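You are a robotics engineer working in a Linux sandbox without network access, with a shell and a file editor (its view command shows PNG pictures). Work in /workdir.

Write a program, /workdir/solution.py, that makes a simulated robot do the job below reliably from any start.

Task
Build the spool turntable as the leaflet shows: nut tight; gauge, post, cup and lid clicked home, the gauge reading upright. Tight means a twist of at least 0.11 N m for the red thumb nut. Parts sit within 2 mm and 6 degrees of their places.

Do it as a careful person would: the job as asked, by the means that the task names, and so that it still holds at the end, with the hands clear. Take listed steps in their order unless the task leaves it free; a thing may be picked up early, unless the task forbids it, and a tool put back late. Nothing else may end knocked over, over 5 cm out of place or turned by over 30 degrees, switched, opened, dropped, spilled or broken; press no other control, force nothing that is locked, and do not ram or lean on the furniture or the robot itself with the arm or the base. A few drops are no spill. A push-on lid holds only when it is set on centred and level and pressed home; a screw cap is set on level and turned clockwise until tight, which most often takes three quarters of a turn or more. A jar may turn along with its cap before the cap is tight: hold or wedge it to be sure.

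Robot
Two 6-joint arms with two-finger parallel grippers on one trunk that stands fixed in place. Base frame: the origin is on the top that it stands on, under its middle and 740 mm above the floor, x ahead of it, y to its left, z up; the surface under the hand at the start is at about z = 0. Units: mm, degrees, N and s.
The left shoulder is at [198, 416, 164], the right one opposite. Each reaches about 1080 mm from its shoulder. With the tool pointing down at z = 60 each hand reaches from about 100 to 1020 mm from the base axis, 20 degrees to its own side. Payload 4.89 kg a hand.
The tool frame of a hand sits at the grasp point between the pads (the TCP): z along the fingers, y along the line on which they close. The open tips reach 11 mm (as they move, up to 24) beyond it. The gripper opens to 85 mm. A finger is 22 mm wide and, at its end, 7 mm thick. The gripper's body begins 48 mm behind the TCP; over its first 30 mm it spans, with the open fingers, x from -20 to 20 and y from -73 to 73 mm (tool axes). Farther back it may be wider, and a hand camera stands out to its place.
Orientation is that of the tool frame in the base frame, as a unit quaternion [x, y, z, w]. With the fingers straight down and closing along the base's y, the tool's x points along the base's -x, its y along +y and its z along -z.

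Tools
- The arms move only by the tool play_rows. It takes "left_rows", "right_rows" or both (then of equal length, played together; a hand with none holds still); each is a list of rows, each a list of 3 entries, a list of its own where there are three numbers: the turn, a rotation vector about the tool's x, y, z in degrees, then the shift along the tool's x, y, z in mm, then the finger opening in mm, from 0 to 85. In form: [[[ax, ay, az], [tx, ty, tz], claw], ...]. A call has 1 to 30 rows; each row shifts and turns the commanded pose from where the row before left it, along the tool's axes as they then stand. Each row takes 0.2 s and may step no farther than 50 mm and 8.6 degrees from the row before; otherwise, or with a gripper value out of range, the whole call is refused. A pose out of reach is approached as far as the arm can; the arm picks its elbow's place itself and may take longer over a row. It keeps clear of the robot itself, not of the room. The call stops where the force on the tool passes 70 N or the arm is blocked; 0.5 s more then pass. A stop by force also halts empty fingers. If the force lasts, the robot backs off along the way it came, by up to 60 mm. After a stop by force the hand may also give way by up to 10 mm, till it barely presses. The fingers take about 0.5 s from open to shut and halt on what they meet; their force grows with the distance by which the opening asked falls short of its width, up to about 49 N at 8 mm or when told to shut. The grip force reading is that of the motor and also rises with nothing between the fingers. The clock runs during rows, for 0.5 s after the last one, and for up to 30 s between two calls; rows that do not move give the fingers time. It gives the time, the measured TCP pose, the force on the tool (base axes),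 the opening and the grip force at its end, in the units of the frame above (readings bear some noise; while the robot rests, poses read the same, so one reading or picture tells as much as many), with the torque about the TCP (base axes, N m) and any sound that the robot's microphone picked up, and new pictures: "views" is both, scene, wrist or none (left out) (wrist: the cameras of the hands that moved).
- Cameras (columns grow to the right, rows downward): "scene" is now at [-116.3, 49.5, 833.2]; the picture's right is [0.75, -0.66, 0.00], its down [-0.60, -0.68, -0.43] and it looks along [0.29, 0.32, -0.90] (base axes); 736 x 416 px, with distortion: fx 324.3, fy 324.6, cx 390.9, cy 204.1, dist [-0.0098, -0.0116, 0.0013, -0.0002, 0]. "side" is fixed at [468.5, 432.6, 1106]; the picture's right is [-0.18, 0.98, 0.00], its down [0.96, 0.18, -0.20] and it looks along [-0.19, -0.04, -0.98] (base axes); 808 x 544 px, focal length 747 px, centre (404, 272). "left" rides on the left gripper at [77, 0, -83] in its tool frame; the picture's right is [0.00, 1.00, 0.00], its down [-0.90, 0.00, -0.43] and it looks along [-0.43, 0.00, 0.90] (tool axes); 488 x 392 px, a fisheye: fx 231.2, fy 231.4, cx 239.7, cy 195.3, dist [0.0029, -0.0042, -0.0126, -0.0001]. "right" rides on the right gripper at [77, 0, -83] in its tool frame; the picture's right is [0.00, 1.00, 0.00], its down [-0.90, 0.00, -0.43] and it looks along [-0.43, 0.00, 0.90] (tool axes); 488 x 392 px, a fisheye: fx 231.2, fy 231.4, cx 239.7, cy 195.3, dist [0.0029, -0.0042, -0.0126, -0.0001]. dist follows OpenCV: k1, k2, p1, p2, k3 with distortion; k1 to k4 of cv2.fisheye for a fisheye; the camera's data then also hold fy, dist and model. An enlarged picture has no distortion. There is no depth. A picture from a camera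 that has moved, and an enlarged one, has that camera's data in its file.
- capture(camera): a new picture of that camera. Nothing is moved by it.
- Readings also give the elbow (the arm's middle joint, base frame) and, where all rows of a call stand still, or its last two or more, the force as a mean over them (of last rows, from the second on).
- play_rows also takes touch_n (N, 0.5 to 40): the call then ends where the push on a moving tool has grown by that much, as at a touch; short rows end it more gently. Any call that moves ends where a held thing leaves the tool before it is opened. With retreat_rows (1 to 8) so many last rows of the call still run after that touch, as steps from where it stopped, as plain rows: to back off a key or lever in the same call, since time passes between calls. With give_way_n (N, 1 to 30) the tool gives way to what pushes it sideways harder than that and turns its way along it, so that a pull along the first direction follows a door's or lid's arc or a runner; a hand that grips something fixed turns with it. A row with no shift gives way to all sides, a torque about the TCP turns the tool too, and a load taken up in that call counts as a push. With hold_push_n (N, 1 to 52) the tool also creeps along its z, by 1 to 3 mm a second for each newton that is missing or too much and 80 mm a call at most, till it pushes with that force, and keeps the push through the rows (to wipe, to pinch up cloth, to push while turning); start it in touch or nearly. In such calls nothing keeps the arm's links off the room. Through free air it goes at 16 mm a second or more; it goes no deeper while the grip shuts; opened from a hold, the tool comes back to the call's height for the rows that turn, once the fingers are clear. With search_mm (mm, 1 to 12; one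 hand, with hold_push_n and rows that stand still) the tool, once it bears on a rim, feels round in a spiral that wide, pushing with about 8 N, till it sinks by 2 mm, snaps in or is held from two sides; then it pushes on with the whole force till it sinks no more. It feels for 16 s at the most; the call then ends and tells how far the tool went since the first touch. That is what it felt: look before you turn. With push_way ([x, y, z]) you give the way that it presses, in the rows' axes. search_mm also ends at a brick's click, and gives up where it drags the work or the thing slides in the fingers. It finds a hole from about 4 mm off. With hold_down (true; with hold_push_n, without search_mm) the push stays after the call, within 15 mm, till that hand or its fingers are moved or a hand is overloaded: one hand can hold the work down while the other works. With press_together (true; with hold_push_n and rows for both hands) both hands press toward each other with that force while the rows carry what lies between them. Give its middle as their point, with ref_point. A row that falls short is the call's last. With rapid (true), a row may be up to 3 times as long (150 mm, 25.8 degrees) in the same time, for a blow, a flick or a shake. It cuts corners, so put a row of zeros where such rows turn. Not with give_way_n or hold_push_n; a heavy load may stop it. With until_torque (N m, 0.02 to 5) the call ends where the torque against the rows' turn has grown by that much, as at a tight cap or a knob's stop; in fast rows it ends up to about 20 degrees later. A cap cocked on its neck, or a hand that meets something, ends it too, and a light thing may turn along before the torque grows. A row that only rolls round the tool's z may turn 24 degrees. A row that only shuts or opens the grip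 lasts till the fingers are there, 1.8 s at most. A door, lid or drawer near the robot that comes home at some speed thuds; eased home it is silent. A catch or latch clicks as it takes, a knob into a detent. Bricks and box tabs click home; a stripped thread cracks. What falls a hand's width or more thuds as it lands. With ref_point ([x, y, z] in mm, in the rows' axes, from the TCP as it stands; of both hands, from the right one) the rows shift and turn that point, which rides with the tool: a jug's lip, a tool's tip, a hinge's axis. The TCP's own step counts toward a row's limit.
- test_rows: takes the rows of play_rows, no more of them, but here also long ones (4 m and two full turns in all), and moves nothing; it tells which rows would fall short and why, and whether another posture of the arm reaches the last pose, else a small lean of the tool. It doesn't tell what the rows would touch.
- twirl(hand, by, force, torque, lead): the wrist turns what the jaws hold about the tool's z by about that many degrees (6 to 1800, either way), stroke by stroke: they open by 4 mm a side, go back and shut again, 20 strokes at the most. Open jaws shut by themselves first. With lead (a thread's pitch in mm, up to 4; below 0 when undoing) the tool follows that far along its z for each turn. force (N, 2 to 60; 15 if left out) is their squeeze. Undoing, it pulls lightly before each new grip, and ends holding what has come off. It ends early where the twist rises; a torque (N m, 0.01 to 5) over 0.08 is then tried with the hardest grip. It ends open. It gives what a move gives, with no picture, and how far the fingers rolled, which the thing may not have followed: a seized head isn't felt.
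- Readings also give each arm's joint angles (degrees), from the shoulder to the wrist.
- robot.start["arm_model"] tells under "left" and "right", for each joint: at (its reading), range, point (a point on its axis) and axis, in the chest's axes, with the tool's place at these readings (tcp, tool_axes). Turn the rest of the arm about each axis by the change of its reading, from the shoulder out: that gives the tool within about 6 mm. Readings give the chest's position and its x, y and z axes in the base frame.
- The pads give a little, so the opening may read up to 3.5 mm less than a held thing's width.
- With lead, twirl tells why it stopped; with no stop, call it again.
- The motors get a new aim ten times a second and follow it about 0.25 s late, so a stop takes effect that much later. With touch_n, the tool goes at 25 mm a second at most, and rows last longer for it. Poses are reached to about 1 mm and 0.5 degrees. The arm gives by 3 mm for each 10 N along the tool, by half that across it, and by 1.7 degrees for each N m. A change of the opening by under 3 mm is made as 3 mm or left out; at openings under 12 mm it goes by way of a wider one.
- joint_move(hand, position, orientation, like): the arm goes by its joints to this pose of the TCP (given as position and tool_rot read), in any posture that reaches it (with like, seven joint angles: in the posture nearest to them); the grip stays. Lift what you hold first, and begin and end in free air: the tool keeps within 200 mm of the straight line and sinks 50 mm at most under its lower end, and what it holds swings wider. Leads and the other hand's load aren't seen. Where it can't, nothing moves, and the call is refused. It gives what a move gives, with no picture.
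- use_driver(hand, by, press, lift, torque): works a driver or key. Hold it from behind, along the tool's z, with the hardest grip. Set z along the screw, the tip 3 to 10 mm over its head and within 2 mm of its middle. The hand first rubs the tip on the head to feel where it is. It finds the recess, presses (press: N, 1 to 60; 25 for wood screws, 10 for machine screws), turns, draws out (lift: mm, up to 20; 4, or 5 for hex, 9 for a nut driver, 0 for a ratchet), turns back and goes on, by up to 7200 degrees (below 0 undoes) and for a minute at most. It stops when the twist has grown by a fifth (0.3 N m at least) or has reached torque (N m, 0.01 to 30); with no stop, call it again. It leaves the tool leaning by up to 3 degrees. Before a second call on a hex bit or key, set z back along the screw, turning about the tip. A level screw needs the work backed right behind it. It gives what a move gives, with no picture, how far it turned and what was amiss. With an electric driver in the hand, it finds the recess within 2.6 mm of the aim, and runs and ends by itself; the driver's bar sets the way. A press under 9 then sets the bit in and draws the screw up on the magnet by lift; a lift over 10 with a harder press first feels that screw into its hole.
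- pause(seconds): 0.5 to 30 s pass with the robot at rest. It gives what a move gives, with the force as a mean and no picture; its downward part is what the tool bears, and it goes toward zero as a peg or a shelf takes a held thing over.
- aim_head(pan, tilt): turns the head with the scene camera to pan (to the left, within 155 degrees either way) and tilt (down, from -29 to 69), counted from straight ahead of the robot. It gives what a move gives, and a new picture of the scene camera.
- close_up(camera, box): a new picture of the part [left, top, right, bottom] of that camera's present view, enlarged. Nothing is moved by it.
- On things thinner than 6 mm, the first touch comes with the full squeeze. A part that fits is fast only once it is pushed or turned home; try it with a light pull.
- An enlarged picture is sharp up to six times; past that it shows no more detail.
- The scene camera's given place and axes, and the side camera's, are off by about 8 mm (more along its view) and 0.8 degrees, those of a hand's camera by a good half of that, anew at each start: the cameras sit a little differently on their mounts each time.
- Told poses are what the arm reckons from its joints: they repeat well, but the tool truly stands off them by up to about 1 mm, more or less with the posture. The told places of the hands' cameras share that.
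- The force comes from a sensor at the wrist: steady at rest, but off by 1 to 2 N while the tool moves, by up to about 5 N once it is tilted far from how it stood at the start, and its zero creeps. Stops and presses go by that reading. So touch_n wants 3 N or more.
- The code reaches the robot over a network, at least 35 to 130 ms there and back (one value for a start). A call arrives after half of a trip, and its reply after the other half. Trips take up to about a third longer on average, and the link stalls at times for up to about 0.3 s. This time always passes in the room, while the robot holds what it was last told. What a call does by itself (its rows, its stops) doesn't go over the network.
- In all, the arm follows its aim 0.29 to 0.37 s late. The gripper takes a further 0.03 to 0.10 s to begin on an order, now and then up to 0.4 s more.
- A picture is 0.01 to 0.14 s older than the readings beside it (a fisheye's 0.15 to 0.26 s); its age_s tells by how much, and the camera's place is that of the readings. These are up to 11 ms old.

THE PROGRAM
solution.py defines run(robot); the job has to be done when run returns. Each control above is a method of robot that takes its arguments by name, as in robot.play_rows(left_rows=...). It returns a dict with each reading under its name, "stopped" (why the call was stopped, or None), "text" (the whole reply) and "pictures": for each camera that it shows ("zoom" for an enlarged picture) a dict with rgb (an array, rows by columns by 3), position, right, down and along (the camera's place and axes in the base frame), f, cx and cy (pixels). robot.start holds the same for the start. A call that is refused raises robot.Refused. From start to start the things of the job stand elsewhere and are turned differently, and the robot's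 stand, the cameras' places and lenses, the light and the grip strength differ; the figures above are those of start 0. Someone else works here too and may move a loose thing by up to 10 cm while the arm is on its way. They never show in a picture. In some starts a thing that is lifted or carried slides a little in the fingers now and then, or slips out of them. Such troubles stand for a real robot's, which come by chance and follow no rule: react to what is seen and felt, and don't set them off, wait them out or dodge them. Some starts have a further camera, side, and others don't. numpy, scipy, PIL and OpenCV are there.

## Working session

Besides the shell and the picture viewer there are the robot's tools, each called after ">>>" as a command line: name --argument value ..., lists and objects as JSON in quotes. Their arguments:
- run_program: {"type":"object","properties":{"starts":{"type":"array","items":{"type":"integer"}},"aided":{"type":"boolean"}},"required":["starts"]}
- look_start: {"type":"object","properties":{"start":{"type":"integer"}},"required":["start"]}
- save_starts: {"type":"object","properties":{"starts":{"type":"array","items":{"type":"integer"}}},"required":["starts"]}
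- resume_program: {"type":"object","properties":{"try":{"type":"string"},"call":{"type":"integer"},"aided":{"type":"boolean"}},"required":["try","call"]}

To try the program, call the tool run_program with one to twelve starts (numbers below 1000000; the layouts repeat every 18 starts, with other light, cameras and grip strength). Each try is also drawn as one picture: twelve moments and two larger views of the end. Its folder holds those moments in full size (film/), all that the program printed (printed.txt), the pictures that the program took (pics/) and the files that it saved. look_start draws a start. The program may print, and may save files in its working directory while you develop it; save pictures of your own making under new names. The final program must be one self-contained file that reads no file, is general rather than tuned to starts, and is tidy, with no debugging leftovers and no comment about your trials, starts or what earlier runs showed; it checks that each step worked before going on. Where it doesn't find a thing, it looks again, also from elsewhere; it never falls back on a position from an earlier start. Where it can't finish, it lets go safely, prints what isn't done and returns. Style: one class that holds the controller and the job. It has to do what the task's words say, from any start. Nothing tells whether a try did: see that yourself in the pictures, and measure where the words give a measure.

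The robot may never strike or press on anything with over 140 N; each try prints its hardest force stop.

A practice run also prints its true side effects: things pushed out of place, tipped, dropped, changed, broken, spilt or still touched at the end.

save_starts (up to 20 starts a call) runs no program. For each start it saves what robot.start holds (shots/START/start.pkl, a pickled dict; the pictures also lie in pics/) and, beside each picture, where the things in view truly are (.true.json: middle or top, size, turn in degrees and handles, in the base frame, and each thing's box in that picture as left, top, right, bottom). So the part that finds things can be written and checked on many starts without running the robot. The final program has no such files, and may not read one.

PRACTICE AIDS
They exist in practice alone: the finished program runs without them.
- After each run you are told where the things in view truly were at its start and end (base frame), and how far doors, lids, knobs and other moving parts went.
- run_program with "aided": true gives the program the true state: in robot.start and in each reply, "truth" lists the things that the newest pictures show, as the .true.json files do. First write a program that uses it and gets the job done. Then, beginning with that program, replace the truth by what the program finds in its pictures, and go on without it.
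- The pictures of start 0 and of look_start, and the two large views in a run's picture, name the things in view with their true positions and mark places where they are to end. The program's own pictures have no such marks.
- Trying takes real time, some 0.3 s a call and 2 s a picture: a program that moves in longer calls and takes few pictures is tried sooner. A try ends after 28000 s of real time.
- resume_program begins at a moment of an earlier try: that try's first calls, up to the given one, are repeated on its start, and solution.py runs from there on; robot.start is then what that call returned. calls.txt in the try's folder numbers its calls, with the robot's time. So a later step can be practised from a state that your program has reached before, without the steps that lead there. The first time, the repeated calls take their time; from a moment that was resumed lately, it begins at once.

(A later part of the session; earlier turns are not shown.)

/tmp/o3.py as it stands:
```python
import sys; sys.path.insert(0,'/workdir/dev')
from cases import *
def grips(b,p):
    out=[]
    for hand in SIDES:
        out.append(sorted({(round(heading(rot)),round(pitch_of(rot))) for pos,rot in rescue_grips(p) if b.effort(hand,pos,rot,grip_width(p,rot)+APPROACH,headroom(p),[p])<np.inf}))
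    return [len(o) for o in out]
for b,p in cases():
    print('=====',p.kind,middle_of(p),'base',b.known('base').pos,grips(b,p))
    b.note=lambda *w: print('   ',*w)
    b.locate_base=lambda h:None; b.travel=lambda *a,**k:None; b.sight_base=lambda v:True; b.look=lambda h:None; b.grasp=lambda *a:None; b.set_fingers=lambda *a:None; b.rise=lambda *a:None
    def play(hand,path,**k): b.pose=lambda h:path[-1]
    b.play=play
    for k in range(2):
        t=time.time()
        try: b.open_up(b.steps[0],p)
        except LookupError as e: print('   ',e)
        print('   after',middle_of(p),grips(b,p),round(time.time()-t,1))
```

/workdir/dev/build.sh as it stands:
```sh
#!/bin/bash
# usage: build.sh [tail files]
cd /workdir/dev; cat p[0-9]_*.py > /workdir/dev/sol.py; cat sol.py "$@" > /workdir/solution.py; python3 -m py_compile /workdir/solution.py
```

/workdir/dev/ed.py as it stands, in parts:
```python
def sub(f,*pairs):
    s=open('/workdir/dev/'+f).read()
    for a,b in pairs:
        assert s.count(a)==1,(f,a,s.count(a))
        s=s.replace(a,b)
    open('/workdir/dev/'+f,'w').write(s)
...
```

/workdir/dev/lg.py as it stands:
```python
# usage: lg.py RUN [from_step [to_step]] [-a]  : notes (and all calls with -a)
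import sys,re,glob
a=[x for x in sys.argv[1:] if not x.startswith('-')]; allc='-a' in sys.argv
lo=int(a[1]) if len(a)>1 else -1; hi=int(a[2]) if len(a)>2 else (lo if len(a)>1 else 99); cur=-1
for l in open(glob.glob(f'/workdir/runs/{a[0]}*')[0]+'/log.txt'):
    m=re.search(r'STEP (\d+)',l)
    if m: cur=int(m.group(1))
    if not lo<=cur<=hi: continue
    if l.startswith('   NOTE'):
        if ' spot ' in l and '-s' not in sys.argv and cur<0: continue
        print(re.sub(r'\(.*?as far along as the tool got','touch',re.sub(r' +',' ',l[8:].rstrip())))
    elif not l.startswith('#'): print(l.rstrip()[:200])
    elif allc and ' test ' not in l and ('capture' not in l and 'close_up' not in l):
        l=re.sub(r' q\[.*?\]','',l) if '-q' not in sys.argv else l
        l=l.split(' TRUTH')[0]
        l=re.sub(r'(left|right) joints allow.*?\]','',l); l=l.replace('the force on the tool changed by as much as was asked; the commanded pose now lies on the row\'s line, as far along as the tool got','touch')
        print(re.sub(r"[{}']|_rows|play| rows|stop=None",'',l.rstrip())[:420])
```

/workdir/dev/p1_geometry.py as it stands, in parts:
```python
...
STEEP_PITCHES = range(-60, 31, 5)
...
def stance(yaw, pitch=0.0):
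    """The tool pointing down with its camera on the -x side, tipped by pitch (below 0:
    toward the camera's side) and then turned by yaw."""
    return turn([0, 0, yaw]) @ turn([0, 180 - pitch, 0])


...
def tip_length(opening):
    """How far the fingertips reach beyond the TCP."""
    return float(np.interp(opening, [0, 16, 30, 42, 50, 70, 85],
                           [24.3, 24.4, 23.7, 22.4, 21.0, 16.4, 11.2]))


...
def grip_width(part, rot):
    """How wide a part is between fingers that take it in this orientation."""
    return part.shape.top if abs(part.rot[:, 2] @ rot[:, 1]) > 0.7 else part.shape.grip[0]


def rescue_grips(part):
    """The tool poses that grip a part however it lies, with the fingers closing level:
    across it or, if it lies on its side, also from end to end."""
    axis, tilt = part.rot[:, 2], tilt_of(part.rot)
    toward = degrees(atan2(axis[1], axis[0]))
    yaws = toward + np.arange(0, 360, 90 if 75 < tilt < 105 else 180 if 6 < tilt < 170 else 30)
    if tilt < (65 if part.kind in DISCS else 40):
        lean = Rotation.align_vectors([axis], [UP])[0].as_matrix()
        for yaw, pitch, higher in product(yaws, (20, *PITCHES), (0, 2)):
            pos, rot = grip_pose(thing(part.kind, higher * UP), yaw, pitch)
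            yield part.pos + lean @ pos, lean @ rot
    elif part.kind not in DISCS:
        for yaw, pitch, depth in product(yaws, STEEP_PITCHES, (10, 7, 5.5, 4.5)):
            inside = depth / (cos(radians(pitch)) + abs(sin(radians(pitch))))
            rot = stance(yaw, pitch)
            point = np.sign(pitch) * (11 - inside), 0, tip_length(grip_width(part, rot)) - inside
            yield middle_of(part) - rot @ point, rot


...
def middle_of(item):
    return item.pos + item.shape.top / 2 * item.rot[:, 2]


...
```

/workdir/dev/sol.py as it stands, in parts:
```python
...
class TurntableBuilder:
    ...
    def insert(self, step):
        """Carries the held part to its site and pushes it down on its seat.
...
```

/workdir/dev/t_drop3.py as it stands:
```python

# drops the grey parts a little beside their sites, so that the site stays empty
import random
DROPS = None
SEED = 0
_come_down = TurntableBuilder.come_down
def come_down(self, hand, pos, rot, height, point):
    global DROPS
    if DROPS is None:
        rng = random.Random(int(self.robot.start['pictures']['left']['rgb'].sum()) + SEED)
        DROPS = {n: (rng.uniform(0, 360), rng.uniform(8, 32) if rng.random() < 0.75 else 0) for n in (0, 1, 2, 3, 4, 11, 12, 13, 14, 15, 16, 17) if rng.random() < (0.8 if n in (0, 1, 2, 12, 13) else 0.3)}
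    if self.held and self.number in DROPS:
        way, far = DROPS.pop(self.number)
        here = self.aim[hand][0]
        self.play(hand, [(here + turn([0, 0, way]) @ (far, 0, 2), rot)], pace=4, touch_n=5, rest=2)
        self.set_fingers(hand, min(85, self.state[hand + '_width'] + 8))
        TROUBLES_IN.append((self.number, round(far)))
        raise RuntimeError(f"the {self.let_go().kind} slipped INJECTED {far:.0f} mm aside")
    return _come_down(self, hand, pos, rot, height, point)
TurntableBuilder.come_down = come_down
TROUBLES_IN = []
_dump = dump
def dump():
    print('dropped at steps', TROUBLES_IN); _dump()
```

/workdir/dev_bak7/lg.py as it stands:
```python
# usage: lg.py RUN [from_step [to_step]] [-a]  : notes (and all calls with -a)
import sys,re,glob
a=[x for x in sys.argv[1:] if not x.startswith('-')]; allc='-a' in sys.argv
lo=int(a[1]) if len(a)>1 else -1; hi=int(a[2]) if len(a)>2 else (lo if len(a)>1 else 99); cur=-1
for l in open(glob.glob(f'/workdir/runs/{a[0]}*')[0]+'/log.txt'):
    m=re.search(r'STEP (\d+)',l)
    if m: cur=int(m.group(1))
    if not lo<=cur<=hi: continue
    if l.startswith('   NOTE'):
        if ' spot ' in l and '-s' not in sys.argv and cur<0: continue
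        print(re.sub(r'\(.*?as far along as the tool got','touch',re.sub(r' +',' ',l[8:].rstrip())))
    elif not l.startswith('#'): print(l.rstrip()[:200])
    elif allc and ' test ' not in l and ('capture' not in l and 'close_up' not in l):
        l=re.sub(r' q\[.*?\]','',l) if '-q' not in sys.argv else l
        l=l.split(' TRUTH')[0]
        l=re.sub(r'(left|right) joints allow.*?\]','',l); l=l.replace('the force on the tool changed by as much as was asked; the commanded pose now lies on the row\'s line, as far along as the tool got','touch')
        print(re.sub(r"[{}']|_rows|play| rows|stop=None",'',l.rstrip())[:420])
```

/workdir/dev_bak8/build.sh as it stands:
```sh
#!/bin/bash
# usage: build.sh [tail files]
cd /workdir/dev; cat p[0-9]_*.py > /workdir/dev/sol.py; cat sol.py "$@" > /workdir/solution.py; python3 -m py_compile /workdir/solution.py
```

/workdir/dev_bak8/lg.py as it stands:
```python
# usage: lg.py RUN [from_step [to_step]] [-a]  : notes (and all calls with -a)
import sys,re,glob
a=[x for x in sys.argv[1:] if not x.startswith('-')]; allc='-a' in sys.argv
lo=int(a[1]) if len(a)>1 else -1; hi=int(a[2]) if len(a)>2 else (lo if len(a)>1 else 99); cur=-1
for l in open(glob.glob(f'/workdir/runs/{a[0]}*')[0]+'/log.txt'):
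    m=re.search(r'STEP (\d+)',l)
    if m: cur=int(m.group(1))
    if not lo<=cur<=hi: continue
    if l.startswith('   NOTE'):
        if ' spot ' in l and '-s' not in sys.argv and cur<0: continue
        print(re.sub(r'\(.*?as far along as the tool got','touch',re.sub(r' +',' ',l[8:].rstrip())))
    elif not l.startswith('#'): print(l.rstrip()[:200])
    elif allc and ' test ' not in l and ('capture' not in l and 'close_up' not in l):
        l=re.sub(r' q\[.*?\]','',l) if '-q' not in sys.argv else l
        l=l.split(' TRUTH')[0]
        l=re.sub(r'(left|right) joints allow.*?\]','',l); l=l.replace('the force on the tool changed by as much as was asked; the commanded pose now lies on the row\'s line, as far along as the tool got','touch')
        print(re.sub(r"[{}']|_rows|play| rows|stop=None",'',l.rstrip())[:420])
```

```bash
cd /workdir/dev; cat > /tmp/e2.py <<'EOF'
import sys; sys.path.insert(0,'/workdir/dev')
from ed import *
sub('p1_geometry.py',('''        for yaw, pitch, depth in product(yaws, STEEP_PITCHES, (10, 7, 5.5, 4.5)):
            inside = depth / (cos(radians(pitch)) + abs(sin(radians(pitch))))
            rot = stance(yaw, pitch)
            point = np.sign(pitch) * (11 - inside), 0, tip_length(grip_width(part, rot)) - inside
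            yield middle_of(part) - rot @ point, rot
''','''        for yaw, pitch in product(yaws, STEEP_PITCHES):
            rot = stance(yaw, pitch)
            for depth in (10, 7, 5.5, 4.5) + (1,) * int(abs(axis @ rot[:, 1]) > 0.7):
                inside = depth / (cos(radians(pitch)) + abs(sin(radians(pitch))))
                point = np.sign(pitch) * (11 - inside), 0, tip_length(grip_width(part, rot)) - inside
                yield middle_of(part) - rot @ point, rot
'''))
EOF
python3 /tmp/e2.py && ./build.sh t_rec.py t_run.py t_drop3.py && python3 /tmp/o3.py | grep ====; for r in 053_start119 053_start117 053_start125; do python3 lg.py $r 2>/dev/null | grep -n -E "STEP|TROUBLE|GAVE" | tail -14 | cut -c1-170; done; cat resume.py
```

```text
===== pod [126.44 528.76  16.06] base [250.09 422.68   0.  ] [3, 0]
===== pod [232.68 469.25  25.8 ] base [271.78 414.85   0.  ] [8, 2]
===== gauge [225.28 408.35  15.57] base [312.01 438.15   0.  ] [0, 0]
===== pod [201.09 467.18  26.1 ] base [249.92 422.82   0.  ] [7, 8]
15:#76 136s STEP 0 pod
26:#102 187s TROUBLE the pod slipped INJECTED 30 mm aside
35:#154 248s TROUBLE no way to grip the pod
42:#180 286s TROUBLE no way to grip the pod
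50:#195 319s TROUBLE no way to grip the pod
57:#209 351s TROUBLE no way to grip the pod
64:#224 384s TROUBLE no way to grip the pod
72:#238 416s TROUBLE no way to grip the pod
80:#253 448s TROUBLE no way to grip the pod
87:#267 480s TROUBLE no way to grip the pod
95:#281 512s TROUBLE no way to grip the pod
97:#281 512s GAVE UP no way to grip the pod
15:#75 138s STEP 0 pod
26:#101 191s TROUBLE the pod slipped INJECTED 21 mm aside
37:#149 306s TROUBLE the fingers met something on their way to the pod
45:#197 415s TROUBLE the fingers met something on their way to the pod
53:#239 516s TROUBLE the fingers met something on their way to the pod
61:#282 617s TROUBLE the fingers met something on their way to the pod
70:#324 716s TROUBLE the fingers met something on their way to the pod
78:#366 815s TROUBLE the fingers met something on their way to the pod
86:#409 916s TROUBLE the fingers met something on their way to the pod
94:#453 1018s TROUBLE the fingers met something on their way to the pod
103:#495 1117s TROUBLE the fingers met something on their way to the pod
105:#495 1117s GAVE UP the fingers met something on their way to the pod
60:#195 372s STEP 1 pod
70:#218 407s TROUBLE the pod slipped INJECTED 10 mm aside
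106:#296 552s STEP 2 gauge
117:#332 620s TROUBLE the gauge slipped INJECTED 28 mm aside
129:#360 690s TROUBLE no way to grip the gauge
138:#375 723s TROUBLE no way to grip the gauge
147:#390 756s TROUBLE no way to grip the gauge
156:#405 790s TROUBLE no way to grip the gauge
165:#420 823s TROUBLE no way to grip the gauge
174:#435 856s TROUBLE no way to grip the gauge
184:#450 890s TROUBLE no way to grip the gauge
195:#465 924s TROUBLE no way to grip the gauge
204:#481 960s TROUBLE no way to grip the gauge
206:#481 960s GAVE UP no way to grip the gauge
# usage: resume.py RUN STEP  -> builds solution.py that resumes at that step; prints the call number
import sys,pickle,base64,subprocess
c,blob=pickle.load(open(f'/workdir/runs/{sys.argv[1]}/snaps.pkl','rb'))[int(sys.argv[2])]
open('/tmp/t_res.py','w').write(f"\nRESUME = ({int(sys.argv[2])}, {c}, {base64.b64encode(blob)!r})\n")
subprocess.run(['/workdir/dev/build.sh','t_rec.py','t_run.py',*sys.argv[3:],'/tmp/t_res.py']); print('call',c)
```

```bash
cd /workdir/dev; ls ../runs | tail -8; printf '\nLATE = 332\nSTOP = 4\n' > /tmp/tail.py; python3 resume.py $(basename ../runs/053_start125*) 2 /tmp/tail.py; sed -n '325,336p' ../runs/053_start125*/calls.txt | cut -c1-150
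```

```text
052_start119
052_start122
053_start108
053_start110
053_start115
053_start117
053_start119
053_start125
call 296
325 612.2 s close_up
326 612.4 s capture
327 612.5 s close_up
328 612.7 s test_rows
329 615.6 s play_rows
330 615.7 s close_up
331 618.5 s play_rows
332 620.0 s play_rows
333 621.4 s play_rows
334 621.5 s test_rows
335 623.9 s play_rows
336 624.7 s test_rows
```

>>> resume_program --try "053_start125" --call 333 --aided true

```text
start 125: the program ran to its end; ended at 1004 s after 171 calls; force stops 0; side effects: none; picture: runs/054_start125/film.png
truly, at the start (base frame, mm): turntable base middle [311.0, 438.0, 31.0], turned -102.0 degrees; race disc middle [275.0, 630.0, 7.0], turned -90.0 degrees; ball cage middle [139.0, 654.0, 7.0], turned -72.0 degrees; spool platter middle [291.0, 222.0, 10.0], turned -85.0 degrees; sample spool middle [520.0, 126.0, 22.0], turned -93.0 degrees; steel ball middle [372.0, 716.0, 13.0], turned -86.0 degrees; steel ball middle [375.0, 670.0, 13.0], turned -86.0 degrees; steel ball middle [378.0, 624.0, 13.0], turned -86.0 degrees; steel ball middle [417.0, 719.0, 13.0], turned -86.0 degrees; steel ball middle [421.0, 673.0, 13.0], turned -86.0 degrees; steel ball middle [424.0, 627.0, 13.0], turned -86.0 degrees; felt plug middle [466.0, 257.0, 9.0], turned -108.0 degrees; desiccant pod middle [273.0, 727.0, 20.0], turned -119.0 degrees; desiccant pod middle [326.0, 839.0, 20.0], turned -118.0 degrees; red thumb nut middle [229.0, 131.0, 7.0], turned -62.0 degrees; wiper post middle [432.0, 365.0, 24.0], turned -75.0 degrees
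truly, at the end (base frame, mm): turntable base middle [343.0, 419.0, 31.0], turned -105.0 degrees; race disc middle [349.0, 443.0, 19.0], turned -134.0 degrees; ball cage middle [139.0, 654.0, 7.0], turned -72.0 degrees; spool platter middle [291.0, 222.0, 10.0], turned -85.0 degrees; sample spool middle [520.0, 126.0, 22.0], turned -93.0 degrees; steel ball middle [372.0, 716.0, 13.0], turned -86.0 degrees; steel ball middle [375.0, 670.0, 13.0], turned -86.0 degrees; steel ball middle [378.0, 624.0, 13.0], turned -86.0 degrees; steel ball middle [417.0, 719.0, 13.0], turned -86.0 degrees; steel ball middle [421.0, 673.0, 13.0], turned -86.0 degrees; steel ball middle [424.0, 627.0, 13.0], turned -86.0 degrees; felt plug middle [466.0, 257.0, 9.0], turned -108.0 degrees; desiccant pod middle [317.0, 520.0, 32.0], turned 19.0 degrees; desiccant pod middle [414.0, 494.0, 32.0], turned 162.0 degrees; red thumb nut middle [229.0, 131.0, 7.0], turned -62.0 degrees; wiper post middle [432.0, 365.0, 24.0], turned -75.0 degrees
EXIT 
troubles: ['630s the gauge is not where it was'] cpu 103
```

```bash
cd /workdir/dev; python3 lg.py 054_start125 | cut -c1-170 | head -60; printf '\nLATE = 103\nSTOP = 2\n' > /tmp/tail.py; python3 resume.py 053_start119 0 /tmp/tail.py;  sed -n '99,105p' ../runs/053_start119/calls.txt
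```

```text
#332 621s STEP 2 gauge
#332 621s plan gauge (45, 0) 4.7
#336 630s sight gauge 0.01 False [-2.16 -5.19 0. ] -127.53
#336 630s TROUBLE the gauge is not where it was
 at mount_next:2043 > pick:1756 LookupError
#343 642s base 0.49 [ 0.9 -1.85 0.24] [311.82 438.16 0. ] -101.88
#348 651s outlook right -40
#348 651s stranger [364.86 -90.81 8.6 ] 0.8
#348 651s stranger [224.03 -96.59 8.6 ] 0.25
#354 660s made out gauge 0.0 [335.03 45.16 24.44] [ 0.49 -0.1 0.86] [(0.0, 170), (0.0, 160), (0.0, 150), (0.0, 140), (-0.0, 130)]
#354 660s turned over
#360 683s made out gauge 0.19 [372.58 -82.02 18.69] [-0. -1. 0.01] [(0.19, 90), (0.15, 80), (0.1, 90), (0.04, 70), (-0.02, 150)]
#367 707s made out gauge 0.0 [225.75 -90.85 39.19] [ 0.15 0.51 -0.84] [(0.0, 170), (0.0, 150), (0.0, 90), (-0.1, 90), (-0.1, 40)]
#370 724s outlook right 50
#370 724s stranger [366.35 -91.29 8.6 ] 0.78
#370 724s stranger [227.46 -97.08 8.6 ] 0.26
#374 731s outlook right (250, 60, 90)
#374 731s stranger [367.3 -92.13 8.6 ] 0.72
#374 731s stranger [222.75 -97.99 8.6 ] 0.24
#374 731s stranger [50.85 11.4 8.6 ] 0.21
#374 731s stranger [341.91 -90.18 8.6 ] 0.21
#381 746s made out gauge 0.25 [364.24 -80.61 20.73] [ 0.08 -0.99 0.06] [(0.25, 90), (0.2, 120), (0.19, 90), (0.14, 80), (0.08, 90)]
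#387 769s made out gauge 0.19 [372.35 -81.72 18.65] [-0.01 -1. 0.01] [(0.19, 90), (0.18, 80), (0.11, 90), (0.1, 90), (0.09, 80)]
#391 788s outlook right (380, 130, 0)
#391 788s stranger [364.6 -90.81 8.6 ] 0.83
#391 788s stranger [227.87 395.56 8.6 ] 0.36
#391 788s stranger [222.01 -94.72 8.6 ] 0.29
#391 788s stranger [339.21 -92.76 8.6 ] 0.2
#399 804s made out gauge 0.74 [221.37 408.96 23.47] [ 0.46 -0.09 -0.88] [(0.74, 150), (0.61, 30), (0.55, 30), (0.54, 30), (0.44, 140)]
#399 804s turned over
#399 804s shift base [ 34.64 -20. 0. ] right (60, 10) 2.73
#402 821s base 0.49 [-0.31 0.18 -0.08] [311.54 437.91 0. ] -101.91
#405 827s base 0.36 [ 0.66 -0.32 -0.12] [311.49 437.17 0. ] -102.02
#409 834s grip stud 10.1 36.7 [-2.7 0.3 1.1] [-0.57 -0.16 0.68]
#410 837s shifted None [-4.5 2.3 0.3]
#419 853s base 0.5 [-0.27 -1.15 -0.07] [343.42 419.38 0. ] -104.86
#422 859s outlook right -40
#422 859s stranger [234.86 401.7 8.6 ] 0.96
#422 859s stranger [236.78 426.74 8.6 ] 0.27
#422 859s stranger [209.82 403.62 8.6 ] 0.26
#422 859s stranger [257.97 413.25 8.6 ] 0.21
#422 859s stranger [221.37 380.51 8.6 ] 0.2
#428 869s made out gauge 0.83 [232.69 404.02 16.44] [ 0.01 -0. -1. ] [(0.83, 180), (0.82, 180), (0.73, 0), (0.58, 0), (0.57, 0)]
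#428 869s turned over
#428 869s plan gauge (135, 0) 5.38
#431 885s base 0.5 [-0.04 -0.17 -0.01] [343.35 419.54 0. ] -104.8
#433 885s placed 0.69 True [-0.3 1.03 -0.74] 0.0
#434 885s placed 0.69 True [-0.67 1.36 -2.1 ] 0.0
#434 885s plan gauge (135, 0) 5.38
#437 891s sight gauge 0.62 True [ 0.21 -0.19 0. ] -92.42
#441 898s grip gauge 41.9 36.2 [-0.5 -1.2 2.7] [-0.55 -0.19 0.28]
#442 898s sight gauge 0.49 True [-0.29 -0.61 0. ] -92.67
#443 898s marks 927 0.76
#446 903s in hand 0.99 0.99 [-0.01 -0. 0.01] -0.01 41.9
#447 903s base 0.41 [ 1.03 0.9 -0. ] [343.16 418.19 0. ] -105.12
#448 903s support 0.53 [-0.16 0.1 0. ] [342.98 418.26 0. ] -105.12
#451 907s in hand 0.98 0.98 [ 0.04 0. -0.04] -0.06 41.9
#454 912s lowered stopped in row 5 touch 1.4 [-0.1 -0.3 1.2]
#455 914s pressed 12 {} 0.4 [-0.7 -2.2 11.8] False
#456 916s pressed 25 {} 0.9 [-3.9 -9.1 24.2] True
call 76
99 183.2 s play_rows
100 183.3 s close_up
101 186.0 s play_rows
102 187.4 s play_rows
103 188.9 s play_rows
104 188.9 s test_rows
105 191.0 s play_rows
```

>>> resume_program --try "053_start119" --call 103 --aided true

```text
start 119: the program ran to its end; ended at 494 s after 161 calls; force stops 0; side effects: none; picture: runs/055_start119/film.png
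truly, at the start (base frame, mm): turntable base middle [250.0, 424.0, 31.0], turned -96.0 degrees; race disc middle [88.0, 546.0, 7.0], turned -103.0 degrees; ball cage middle [169.0, 781.0, 7.0], turned -44.0 degrees; spool platter middle [90.0, 280.0, 10.0], turned -85.0 degrees; sample spool middle [376.0, 106.0, 22.0], turned -82.0 degrees; steel ball middle [284.0, 699.0, 13.0], turned -89.0 degrees; steel ball middle [284.0, 653.0, 13.0], turned -89.0 degrees; steel ball middle [285.0, 607.0, 13.0], turned -89.0 degrees; steel ball middle [330.0, 699.0, 13.0], turned -89.0 degrees; steel ball middle [330.0, 653.0, 13.0], turned -89.0 degrees; steel ball middle [331.0, 607.0, 13.0], turned -89.0 degrees; felt plug middle [274.0, 207.0, 9.0], turned -117.0 degrees; desiccant pod middle [197.0, 664.0, 20.0], turned -100.0 degrees; desiccant pod middle [279.0, 786.0, 20.0], turned -105.0 degrees; red thumb nut middle [158.0, 106.0, 7.0], turned -89.0 degrees; wiper post middle [296.0, 272.0, 24.0], turned -107.0 degrees
truly, at the end (base frame, mm): turntable base middle [250.0, 424.0, 31.0], turned -96.0 degrees; race disc middle [88.0, 546.0, 7.0], turned -103.0 degrees; ball cage middle [169.0, 781.0, 7.0], turned -44.0 degrees; spool platter middle [90.0, 280.0, 10.0], turned -85.0 degrees; sample spool middle [376.0, 106.0, 22.0], turned -82.0 degrees; steel ball middle [284.0, 699.0, 13.0], turned -89.0 degrees; steel ball middle [284.0, 653.0, 13.0], turned -89.0 degrees; steel ball middle [285.0, 607.0, 13.0], turned -89.0 degrees; steel ball middle [330.0, 699.0, 13.0], turned -89.0 degrees; steel ball middle [330.0, 653.0, 13.0], turned -89.0 degrees; steel ball middle [331.0, 607.0, 13.0], turned -89.0 degrees; felt plug middle [274.0, 207.0, 9.0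], turned -117.0 degrees; desiccant pod middle [210.0, 520.0, 32.0], turned 71.0 degrees; desiccant pod middle [309.0, 510.0, 32.0], turned -127.0 degrees; red thumb nut middle [158.0, 106.0, 7.0], turned -89.0 degrees; wiper post middle [296.0, 272.0, 24.0], turned -107.0 degrees
EXIT 
troubles: ['202s the pod is not where it was'] cpu 54
```

```bash
cd /workdir/dev; python3 lg.py 055_start119 | cut -c1-150 | grep -E "take up|shift|put down|made out|TROUBLE|STEP"; printf '\nLATE = 102\nSTOP = 2\n' > /tmp/tail.py; python3 resume.py 053_start117 0 /tmp/tail.py;  sed -n '99,105p' ../runs/053_start117/calls.txt
```

```text
#103 189s STEP 0 pod
#110 202s TROUBLE the pod is not where it was
#126 230s made out pod 0.0 [203.09 674.75 24.72] [-0.02 -0.09 1. ] [(0.0, 120), (0.0, 110), (0.0, 100), (0.0, 80), (0.0, 70)]
#132 249s made out pod 0.44 [146.11 525.58 14.92] [-0.99 0.15 0.02] [(0.44, 90), (0.42, 90), (0.41, 90), (0.39, 90), (0.17, 90)]
#138 265s made out pod 0.44 [106.93 532. 16.15] [ 0.99 -0.15 -0.01] [(0.44, 90), (0.26, 10), (0.15, 90), (0.11, 90), (0.11, 60)]
#138 265s take up left 81.52 -50.0 35.62
#148 294s put down [140.49 662.61 34.91] 0.0 [0.31 0.49 0.46]
#165 323s made out pod 0.59 [161.84 674.08 13.46] [-0.48 -0.87 -0. ] [(0.59, 90), (0.58, 90), (0.57, 90), (0.56, 90), (0.31, 90)]
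#165 323s take up left 61.02 -60.0 7.75
#177 359s put down [156.94 640.19 34.12] 30.0 [ 0.06 -0.09 -0.35]
#193 388s made out pod 0.61 [139.83 640.65 0. ] [0. 0. 1.] [(0.61, 0), (0.24, 30), (0.23, 20), (0.16, 50), (0.16, 30)]
#232 448s STEP 1 pod
#264 493s STEP 2 gauge
call 75
99 187.0 s close_up
100 189.5 s play_rows
101 191.0 s play_rows
102 192.5 s play_rows
103 192.6 s test_rows
104 194.7 s play_rows
105 194.8 s test_rows
```

>>> resume_program --try "053_start117" --call 102 --aided true

```text
start 117: the program ran to its end; ended at 577 s after 202 calls; force stops 0; side effects: none; picture: runs/056_start117/film.png
truly, at the start (base frame, mm): turntable base middle [272.0, 415.0, 31.0], turned -94.0 degrees; race disc middle [114.0, 621.0, 7.0], turned -96.0 degrees; ball cage middle [105.0, 785.0, 7.0], turned -56.0 degrees; spool platter middle [66.0, 285.0, 10.0], turned -83.0 degrees; sample spool middle [424.0, 142.0, 22.0], turned -90.0 degrees; steel ball middle [302.0, 696.0, 13.0], turned -100.0 degrees; steel ball middle [294.0, 650.0, 13.0], turned -100.0 degrees; steel ball middle [286.0, 605.0, 13.0], turned -100.0 degrees; steel ball middle [347.0, 688.0, 13.0], turned -100.0 degrees; steel ball middle [339.0, 643.0, 13.0], turned -100.0 degrees; steel ball middle [332.0, 597.0, 13.0], turned -100.0 degrees; felt plug middle [250.0, 166.0, 9.0], turned -58.0 degrees; desiccant pod middle [302.0, 801.0, 20.0], turned -53.0 degrees; desiccant pod middle [233.0, 825.0, 20.0], turned -101.0 degrees; red thumb nut middle [140.0, 164.0, 7.0], turned -87.0 degrees; wiper post middle [275.0, 240.0, 24.0], turned -68.0 degrees
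truly, at the end (base frame, mm): turntable base middle [272.0, 415.0, 31.0], turned -94.0 degrees; race disc middle [114.0, 621.0, 7.0], turned -96.0 degrees; ball cage middle [105.0, 785.0, 7.0], turned -56.0 degrees; spool platter middle [66.0, 285.0, 10.0], turned -83.0 degrees; sample spool middle [424.0, 142.0, 22.0], turned -90.0 degrees; steel ball middle [302.0, 696.0, 13.0], turned -100.0 degrees; steel ball middle [294.0, 650.0, 13.0], turned -100.0 degrees; steel ball middle [286.0, 605.0, 13.0], turned -100.0 degrees; steel ball middle [347.0, 688.0, 13.0], turned -100.0 degrees; steel ball middle [339.0, 643.0, 13.0], turned -100.0 degrees; steel ball middle [332.0, 597.0, 13.0], turned -100.0 degrees; felt plug middle [250.0, 166.0, 9.0], turned -58.0 degrees; desiccant pod middle [229.0, 510.0, 32.0], turned 37.0 degrees; desiccant pod middle [329.0, 502.0, 32.0], turned -151.0 degrees; red thumb nut middle [140.0, 164.0, 7.0], turned -87.0 degrees; wiper post middle [275.0, 240.0, 24.0], turned -68.0 degrees
EXIT 
troubles: ['207s the pod is not where it was', '437s the pod has slid in the fingers'] cpu 58
```

```bash
cd /workdir/dev; ./build.sh t_rec.py t_run.py t_drop3.py
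```

```text
(no output)
```

>>> run_program --starts '[117,119,125,112,120,123]' --aided true

```text
start 117: the program ran to its end; ended at 2798 s after 1316 calls; force stops 0; side effects: none; picture: runs/057_start117/film.png
truly, at the start (base frame, mm): turntable base middle [272.0, 415.0, 31.0], turned -94.0 degrees; race disc middle [114.0, 621.0, 7.0], turned -96.0 degrees; ball cage middle [105.0, 785.0, 7.0], turned -56.0 degrees; spool platter middle [66.0, 285.0, 10.0], turned -83.0 degrees; sample spool middle [424.0, 142.0, 22.0], turned -90.0 degrees; steel ball middle [302.0, 696.0, 13.0], turned -100.0 degrees; steel ball middle [294.0, 650.0, 13.0], turned -100.0 degrees; steel ball middle [286.0, 605.0, 13.0], turned -100.0 degrees; steel ball middle [347.0, 688.0, 13.0], turned -100.0 degrees; steel ball middle [339.0, 643.0, 13.0], turned -100.0 degrees; steel ball middle [332.0, 597.0, 13.0], turned -100.0 degrees; felt plug middle [250.0, 166.0, 9.0], turned -58.0 degrees; desiccant pod middle [302.0, 801.0, 20.0], turned -53.0 degrees; desiccant pod middle [233.0, 825.0, 20.0], turned -101.0 degrees; red thumb nut middle [140.0, 164.0, 7.0], turned -87.0 degrees; wiper post middle [275.0, 240.0, 24.0], turned -68.0 degrees
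truly, at the end (base frame, mm): turntable base middle [271.0, 415.0, 31.0], turned -94.0 degrees; race disc middle [274.0, 440.0, 19.0], turned -160.0 degrees; ball cage middle [274.0, 439.0, 22.0], turned -95.0 degrees; spool platter middle [273.0, 440.0, 40.0], turned -125.0 degrees; sample spool middle [274.0, 440.0, 58.0], turned -139.0 degrees; steel ball middle [245.0, 460.0, 23.0], turned 156.0 degrees; steel ball middle [307.0, 455.0, 23.0], turned -144.0 degrees; steel ball middle [271.0, 403.0, 23.0], turned 144.0 degrees; steel ball middle [241.0, 424.0, 23.0], turned -157.0 degrees; steel ball middle [278.0, 475.0, 23.0], turned -80.0 degrees; steel ball middle [304.0, 418.0, 23.0], turned 174.0 degrees; felt plug middle [307.0, 332.0, 72.0], turned -61.0 degrees; desiccant pod middle [229.0, 510.0, 32.0], turned 71.0 degrees; desiccant pod middle [328.0, 502.0, 32.0], turned -3.0 degrees; red thumb nut middle [273.0, 440.0, 58.0], turned -159.0 degrees; wiper post middle [307.0, 332.0, 36.0], turned 91.0 degrees
troubles: ['2643s the spool has slid in the fingers'] cpu 522
dropped at steps [(0, 21), (1, 20), (2, 0), (4, 23), (11, 31), (12, 0), (13, 0), (16, 13)]

start 119: the program ran to its end; ended at 2941 s after 1448 calls; force stops 0; side effects: none; picture: runs/057_start119/film.png
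truly, at the start (base frame, mm): turntable base middle [250.0, 424.0, 31.0], turned -96.0 degrees; race disc middle [88.0, 546.0, 7.0], turned -103.0 degrees; ball cage middle [169.0, 781.0, 7.0], turned -44.0 degrees; spool platter middle [90.0, 280.0, 10.0], turned -85.0 degrees; sample spool middle [376.0, 106.0, 22.0], turned -82.0 degrees; steel ball middle [284.0, 699.0, 13.0], turned -89.0 degrees; steel ball middle [284.0, 653.0, 13.0], turned -89.0 degrees; steel ball middle [285.0, 607.0, 13.0], turned -89.0 degrees; steel ball middle [330.0, 699.0, 13.0], turned -89.0 degrees; steel ball middle [330.0, 653.0, 13.0], turned -89.0 degrees; steel ball middle [331.0, 607.0, 13.0], turned -89.0 degrees; felt plug middle [274.0, 207.0, 9.0], turned -117.0 degrees; desiccant pod middle [197.0, 664.0, 20.0], turned -100.0 degrees; desiccant pod middle [279.0, 786.0, 20.0], turned -105.0 degrees; red thumb nut middle [158.0, 106.0, 7.0], turned -89.0 degrees; wiper post middle [296.0, 272.0, 24.0], turned -107.0 degrees
truly, at the end (base frame, mm): turntable base middle [296.0, 409.0, 31.0], turned -102.0 degrees; race disc middle [301.0, 433.0, 19.0], turned -115.0 degrees; ball cage middle [301.0, 434.0, 22.0], turned -102.0 degrees; spool platter middle [301.0, 433.0, 40.0], turned 134.0 degrees; sample spool middle [301.0, 433.0, 58.0], turned -71.0 degrees; steel ball middle [274.0, 457.0, 23.0], turned 179.0 degrees; steel ball middle [337.0, 446.0, 23.0], turned -137.0 degrees; steel ball middle [293.0, 397.0, 23.0], turned 148.0 degrees; steel ball middle [267.0, 423.0, 23.0], turned -148.0 degrees; steel ball middle [308.0, 469.0, 23.0], turned -93.0 degrees; steel ball middle [328.0, 409.0, 23.0], turned 176.0 degrees; felt plug middle [320.0, 322.0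, 72.0], turned -114.0 degrees; desiccant pod middle [266.0, 508.0, 32.0], turned 80.0 degrees; desiccant pod middle [364.0, 487.0, 32.0], turned -109.0 degrees; red thumb nut middle [301.0, 433.0, 58.0], turned 175.0 degrees; wiper post middle [320.0, 322.0, 36.0], turned -92.0 degrees
troubles: ['1373s the fingers met something on their way to the stud', '1415s the fingers met something on their way to the stud'] cpu 585
dropped at steps [(0, 30), (1, 13), (2, 0), (11, 10), (12, 16), (13, 14), (16, 12), (17, 31)]

start 125: the program ran to its end; ended at 2943 s after 1444 calls; force stops 0; side effects: none; picture: runs/057_start125/film.png
truly, at the start (base frame, mm): turntable base middle [311.0, 438.0, 31.0], turned -102.0 degrees; race disc middle [275.0, 630.0, 7.0], turned -90.0 degrees; ball cage middle [139.0, 654.0, 7.0], turned -72.0 degrees; spool platter middle [291.0, 222.0, 10.0], turned -85.0 degrees; sample spool middle [520.0, 126.0, 22.0], turned -93.0 degrees; steel ball middle [372.0, 716.0, 13.0], turned -86.0 degrees; steel ball middle [375.0, 670.0, 13.0], turned -86.0 degrees; steel ball middle [378.0, 624.0, 13.0], turned -86.0 degrees; steel ball middle [417.0, 719.0, 13.0], turned -86.0 degrees; steel ball middle [421.0, 673.0, 13.0], turned -86.0 degrees; steel ball middle [424.0, 627.0, 13.0], turned -86.0 degrees; felt plug middle [466.0, 257.0, 9.0], turned -108.0 degrees; desiccant pod middle [273.0, 727.0, 20.0], turned -119.0 degrees; desiccant pod middle [326.0, 839.0, 20.0], turned -118.0 degrees; red thumb nut middle [229.0, 131.0, 7.0], turned -62.0 degrees; wiper post middle [432.0, 365.0, 24.0], turned -75.0 degrees
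truly, at the end (base frame, mm): turntable base middle [336.0, 402.0, 31.0], turned -106.0 degrees; race disc middle [343.0, 426.0, 19.0], turned -176.0 degrees; ball cage middle [343.0, 426.0, 22.0], turned -167.0 degrees; spool platter middle [343.0, 426.0, 40.0], turned 79.0 degrees; sample spool middle [343.0, 427.0, 58.0], turned -125.0 degrees; steel ball middle [318.0, 451.0, 23.0], turned 170.0 degrees; steel ball middle [379.0, 434.0, 23.0], turned -129.0 degrees; steel ball middle [333.0, 391.0, 23.0], turned -70.0 degrees; steel ball middle [308.0, 417.0, 23.0], turned -117.0 degrees; steel ball middle [354.0, 461.0, 23.0], turned 107.0 degrees; steel ball middle [368.0, 399.0, 23.0], turned -12.0 degrees; felt plug middle [353.0, 314.0, 72.0], turned 90.0 degrees; desiccant pod middle [313.0, 503.0, 32.0], turned -168.0 degrees; desiccant pod middle [410.0, 475.0, 32.0], turned -19.0 degrees; red thumb nut middle [343.0, 426.0, 58.0], turned 156.0 degrees; wiper post middle [353.0, 314.0, 36.0], turned -76.0 degrees
troubles: ['2343s the felt is not where it was', '2384s the felt is not where it was', '2426s the felt is not where it was'] cpu 526
dropped at steps [(0, 23), (1, 10), (2, 28), (3, 27), (11, 28), (12, 13), (13, 0), (15, 14), (16, 28)]

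start 112: the program ran to its end; ended at 2214 s after 1055 calls; force stops 0; side effects: none; picture: runs/057_start112/film.png
truly, at the start (base frame, mm): turntable base middle [210.0, 419.0, 31.0], turned -92.0 degrees; race disc middle [72.0, 627.0, 7.0], turned -119.0 degrees; ball cage middle [122.0, 778.0, 7.0], turned -77.0 degrees; spool platter middle [188.0, 217.0, 10.0], turned -89.0 degrees; sample spool middle [403.0, 112.0, 22.0], turned -128.0 degrees; steel ball middle [300.0, 713.0, 13.0], turned -90.0 degrees; steel ball middle [300.0, 667.0, 13.0], turned -90.0 degrees; steel ball middle [300.0, 621.0, 13.0], turned -90.0 degrees; steel ball middle [346.0, 713.0, 13.0], turned -90.0 degrees; steel ball middle [346.0, 667.0, 13.0], turned -90.0 degrees; steel ball middle [346.0, 621.0, 13.0], turned -90.0 degrees; felt plug middle [294.0, 166.0, 9.0], turned -103.0 degrees; desiccant pod middle [240.0, 707.0, 20.0], turned -63.0 degrees; desiccant pod middle [411.0, 717.0, 20.0], turned -78.0 degrees; red thumb nut middle [9.0, 235.0, 7.0], turned -92.0 degrees; wiper post middle [296.0, 268.0, 24.0], turned -69.0 degrees
truly, at the end (base frame, mm): turntable base middle [274.0, 411.0, 31.0], turned -95.0 degrees; race disc middle [276.0, 436.0, 19.0], turned 126.0 degrees; ball cage middle [276.0, 437.0, 22.0], turned -154.0 degrees; spool platter middle [276.0, 436.0, 40.0], turned -165.0 degrees; sample spool middle [276.0, 436.0, 58.0], turned 156.0 degrees; steel ball middle [245.0, 458.0, 23.0], turned -47.0 degrees; steel ball middle [309.0, 454.0, 23.0], turned -139.0 degrees; steel ball middle [274.0, 401.0, 23.0], turned -69.0 degrees; steel ball middle [243.0, 420.0, 23.0], turned -135.0 degrees; steel ball middle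 [278.0, 475.0, 23.0], turned -76.0 degrees; steel ball middle [306.0, 418.0, 23.0], turned -15.0 degrees; felt plug middle [309.0, 328.0, 72.0], turned -107.0 degrees; desiccant pod middle [231.0, 506.0, 32.0], turned -82.0 degrees; desiccant pod middle [331.0, 498.0, 32.0], turned -84.0 degrees; red thumb nut middle [276.0, 436.0, 58.0], turned 63.0 degrees; wiper post middle [309.0, 328.0, 36.0], turned -117.0 degrees
troubles: ['1048s the ball is not on its site', '1103s the ball slipped out of the fingers'] cpu 326
dropped at steps [(1, 0), (2, 12), (3, 14), (4, 0), (12, 21), (13, 11), (17, 9)]

start 120: the program ran to its end; ended at 1948 s after 971 calls; force stops 0; side effects: none; picture: runs/057_start120/film.png
truly, at the start (base frame, mm): turntable base middle [249.0, 432.0, 31.0], turned -69.0 degrees; race disc middle [156.0, 640.0, 7.0], turned -72.0 degrees; ball cage middle [146.0, 778.0, 7.0], turned -101.0 degrees; spool platter middle [97.0, 222.0, 10.0], turned -86.0 degrees; sample spool middle [367.0, 107.0, 22.0], turned -79.0 degrees; steel ball middle [272.0, 717.0, 13.0], turned -90.0 degrees; steel ball middle [271.0, 671.0, 13.0], turned -90.0 degrees; steel ball middle [271.0, 625.0, 13.0], turned -90.0 degrees; steel ball middle [318.0, 717.0, 13.0], turned -90.0 degrees; steel ball middle [317.0, 671.0, 13.0], turned -90.0 degrees; steel ball middle [317.0, 625.0, 13.0], turned -90.0 degrees; felt plug middle [265.0, 197.0, 9.0], turned -112.0 degrees; desiccant pod middle [258.0, 818.0, 20.0], turned -85.0 degrees; desiccant pod middle [386.0, 763.0, 20.0], turned -67.0 degrees; red thumb nut middle [86.0, 120.0, 7.0], turned -102.0 degrees; wiper post middle [234.0, 272.0, 24.0], turned -85.0 degrees
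truly, at the end (base frame, mm): turntable base middle [279.0, 410.0, 31.0], turned -70.0 degrees; race disc middle [270.0, 433.0, 19.0], turned -157.0 degrees; ball cage middle [271.0, 433.0, 22.0], turned 170.0 degrees; spool platter middle [247.0, 446.0, 54.0], turned -148.0 degrees; sample spool middle [367.0, 107.0, 22.0], turned -79.0 degrees; steel ball middle [236.0, 438.0, 23.0], turned -160.0 degrees; steel ball middle [294.0, 460.0, 23.0], turned -119.0 degrees; steel ball middle [283.0, 398.0, 23.0], turned 138.0 degrees; steel ball middle [247.0, 405.0, 23.0], turned -138.0 degrees; steel ball middle [259.0, 467.0, 23.0], turned -69.0 degrees; steel ball middle [306.0, 426.0, 23.0], turned -148.0 degrees; felt plug middle [265.0, 197.0, 9.0], turned -112.0 degrees; desiccant pod middle [295.0, 512.0, 32.0], turned 133.0 degrees; desiccant pod middle [201.0, 478.0, 32.0], turned -116.0 degrees; red thumb nut middle [86.0, 120.0, 7.0], turned -102.0 degrees; wiper post middle [234.0, 272.0, 24.0], turned -85.0 degrees
Stopped: the base is out of reach.
Not mounted: platter, nut, post, cup, felt, lid, spool.
troubles: ['312s the fingers met something on their way to the pod', '468s the pod is not where it was', '1567s the base is out of reach', '1610s the base is out of reach', '1656s the base is out of reach', '1699s the base is out of reach', '1744s the base is out of reach', '1790s the base is out of reach', '1837s the base is out of reach', '1880s the base is out of reach', '1923s the base is out of reach', '1923s the base is out of reach'] cpu 432
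dropped at steps [(0, 19), (1, 25), (2, 23), (11, 10)]

start 123: the program ran to its end; ended at 2236 s after 1095 calls; force stops 0; side effects: none; picture: runs/057_start123/film.png
truly, at the start (base frame, mm): turntable base middle [295.0, 429.0, 31.0], turned -103.0 degrees; race disc middle [218.0, 659.0, 7.0], turned -98.0 degrees; ball cage middle [245.0, 808.0, 7.0], turned -53.0 degrees; spool platter middle [287.0, 227.0, 10.0], turned -83.0 degrees; sample spool middle [430.0, 108.0, 22.0], turned -107.0 degrees; steel ball middle [381.0, 702.0, 13.0], turned -79.0 degrees; steel ball middle [390.0, 656.0, 13.0], turned -79.0 degrees; steel ball middle [399.0, 611.0, 13.0], turned -79.0 degrees; steel ball middle [426.0, 710.0, 13.0], turned -79.0 degrees; steel ball middle [435.0, 665.0, 13.0], turned -79.0 degrees; steel ball middle [444.0, 620.0, 13.0], turned -79.0 degrees; felt plug middle [424.0, 200.0, 9.0], turned -80.0 degrees; desiccant pod middle [390.0, 802.0, 20.0], turned -78.0 degrees; desiccant pod middle [456.0, 817.0, 20.0], turned -73.0 degrees; red thumb nut middle [161.0, 268.0, 7.0], turned -55.0 degrees; wiper post middle [434.0, 370.0, 24.0], turned -116.0 degrees
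truly, at the end (base frame, mm): turntable base middle [296.0, 414.0, 31.0], turned -103.0 degrees; race disc middle [302.0, 438.0, 19.0], turned -142.0 degrees; ball cage middle [302.0, 438.0, 22.0], turned -164.0 degrees; spool platter middle [302.0, 438.0, 40.0], turned 107.0 degrees; sample spool middle [301.0, 438.0, 58.0], turned 87.0 degrees; steel ball middle [275.0, 463.0, 23.0], turned -169.0 degrees; steel ball middle [337.0, 448.0, 23.0], turned -123.0 degrees; steel ball middle [293.0, 403.0, 23.0], turned -50.0 degrees; steel ball middle [266.0, 427.0, 23.0], turned -138.0 degrees; steel ball middle [311.0, 473.0, 23.0], turned -47.0 degrees; steel ball middle [328.0, 413.0, 23.0], turned 11.0 degrees; felt plug middle [319.0, 326.0, 72.0], turned -59.0 degrees; desiccant pod middle [269.0, 514.0, 32.0], turned -121.0 degrees; desiccant pod middle [365.0, 491.0, 32.0], turned -85.0 degrees; red thumb nut middle [302.0, 438.0, 58.0], turned -138.0 degrees; wiper post middle [319.0, 326.0, 36.0], turned -138.0 degrees
troubles: ['1363s no way to grip the ball', '2000s the spool has slid in the fingers', '2096s the spool has slid in the fingers'] cpu 298
dropped at steps [(0, 29), (1, 0), (2, 0), (3, 0), (4, 16), (11, 17), (13, 30)]
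```

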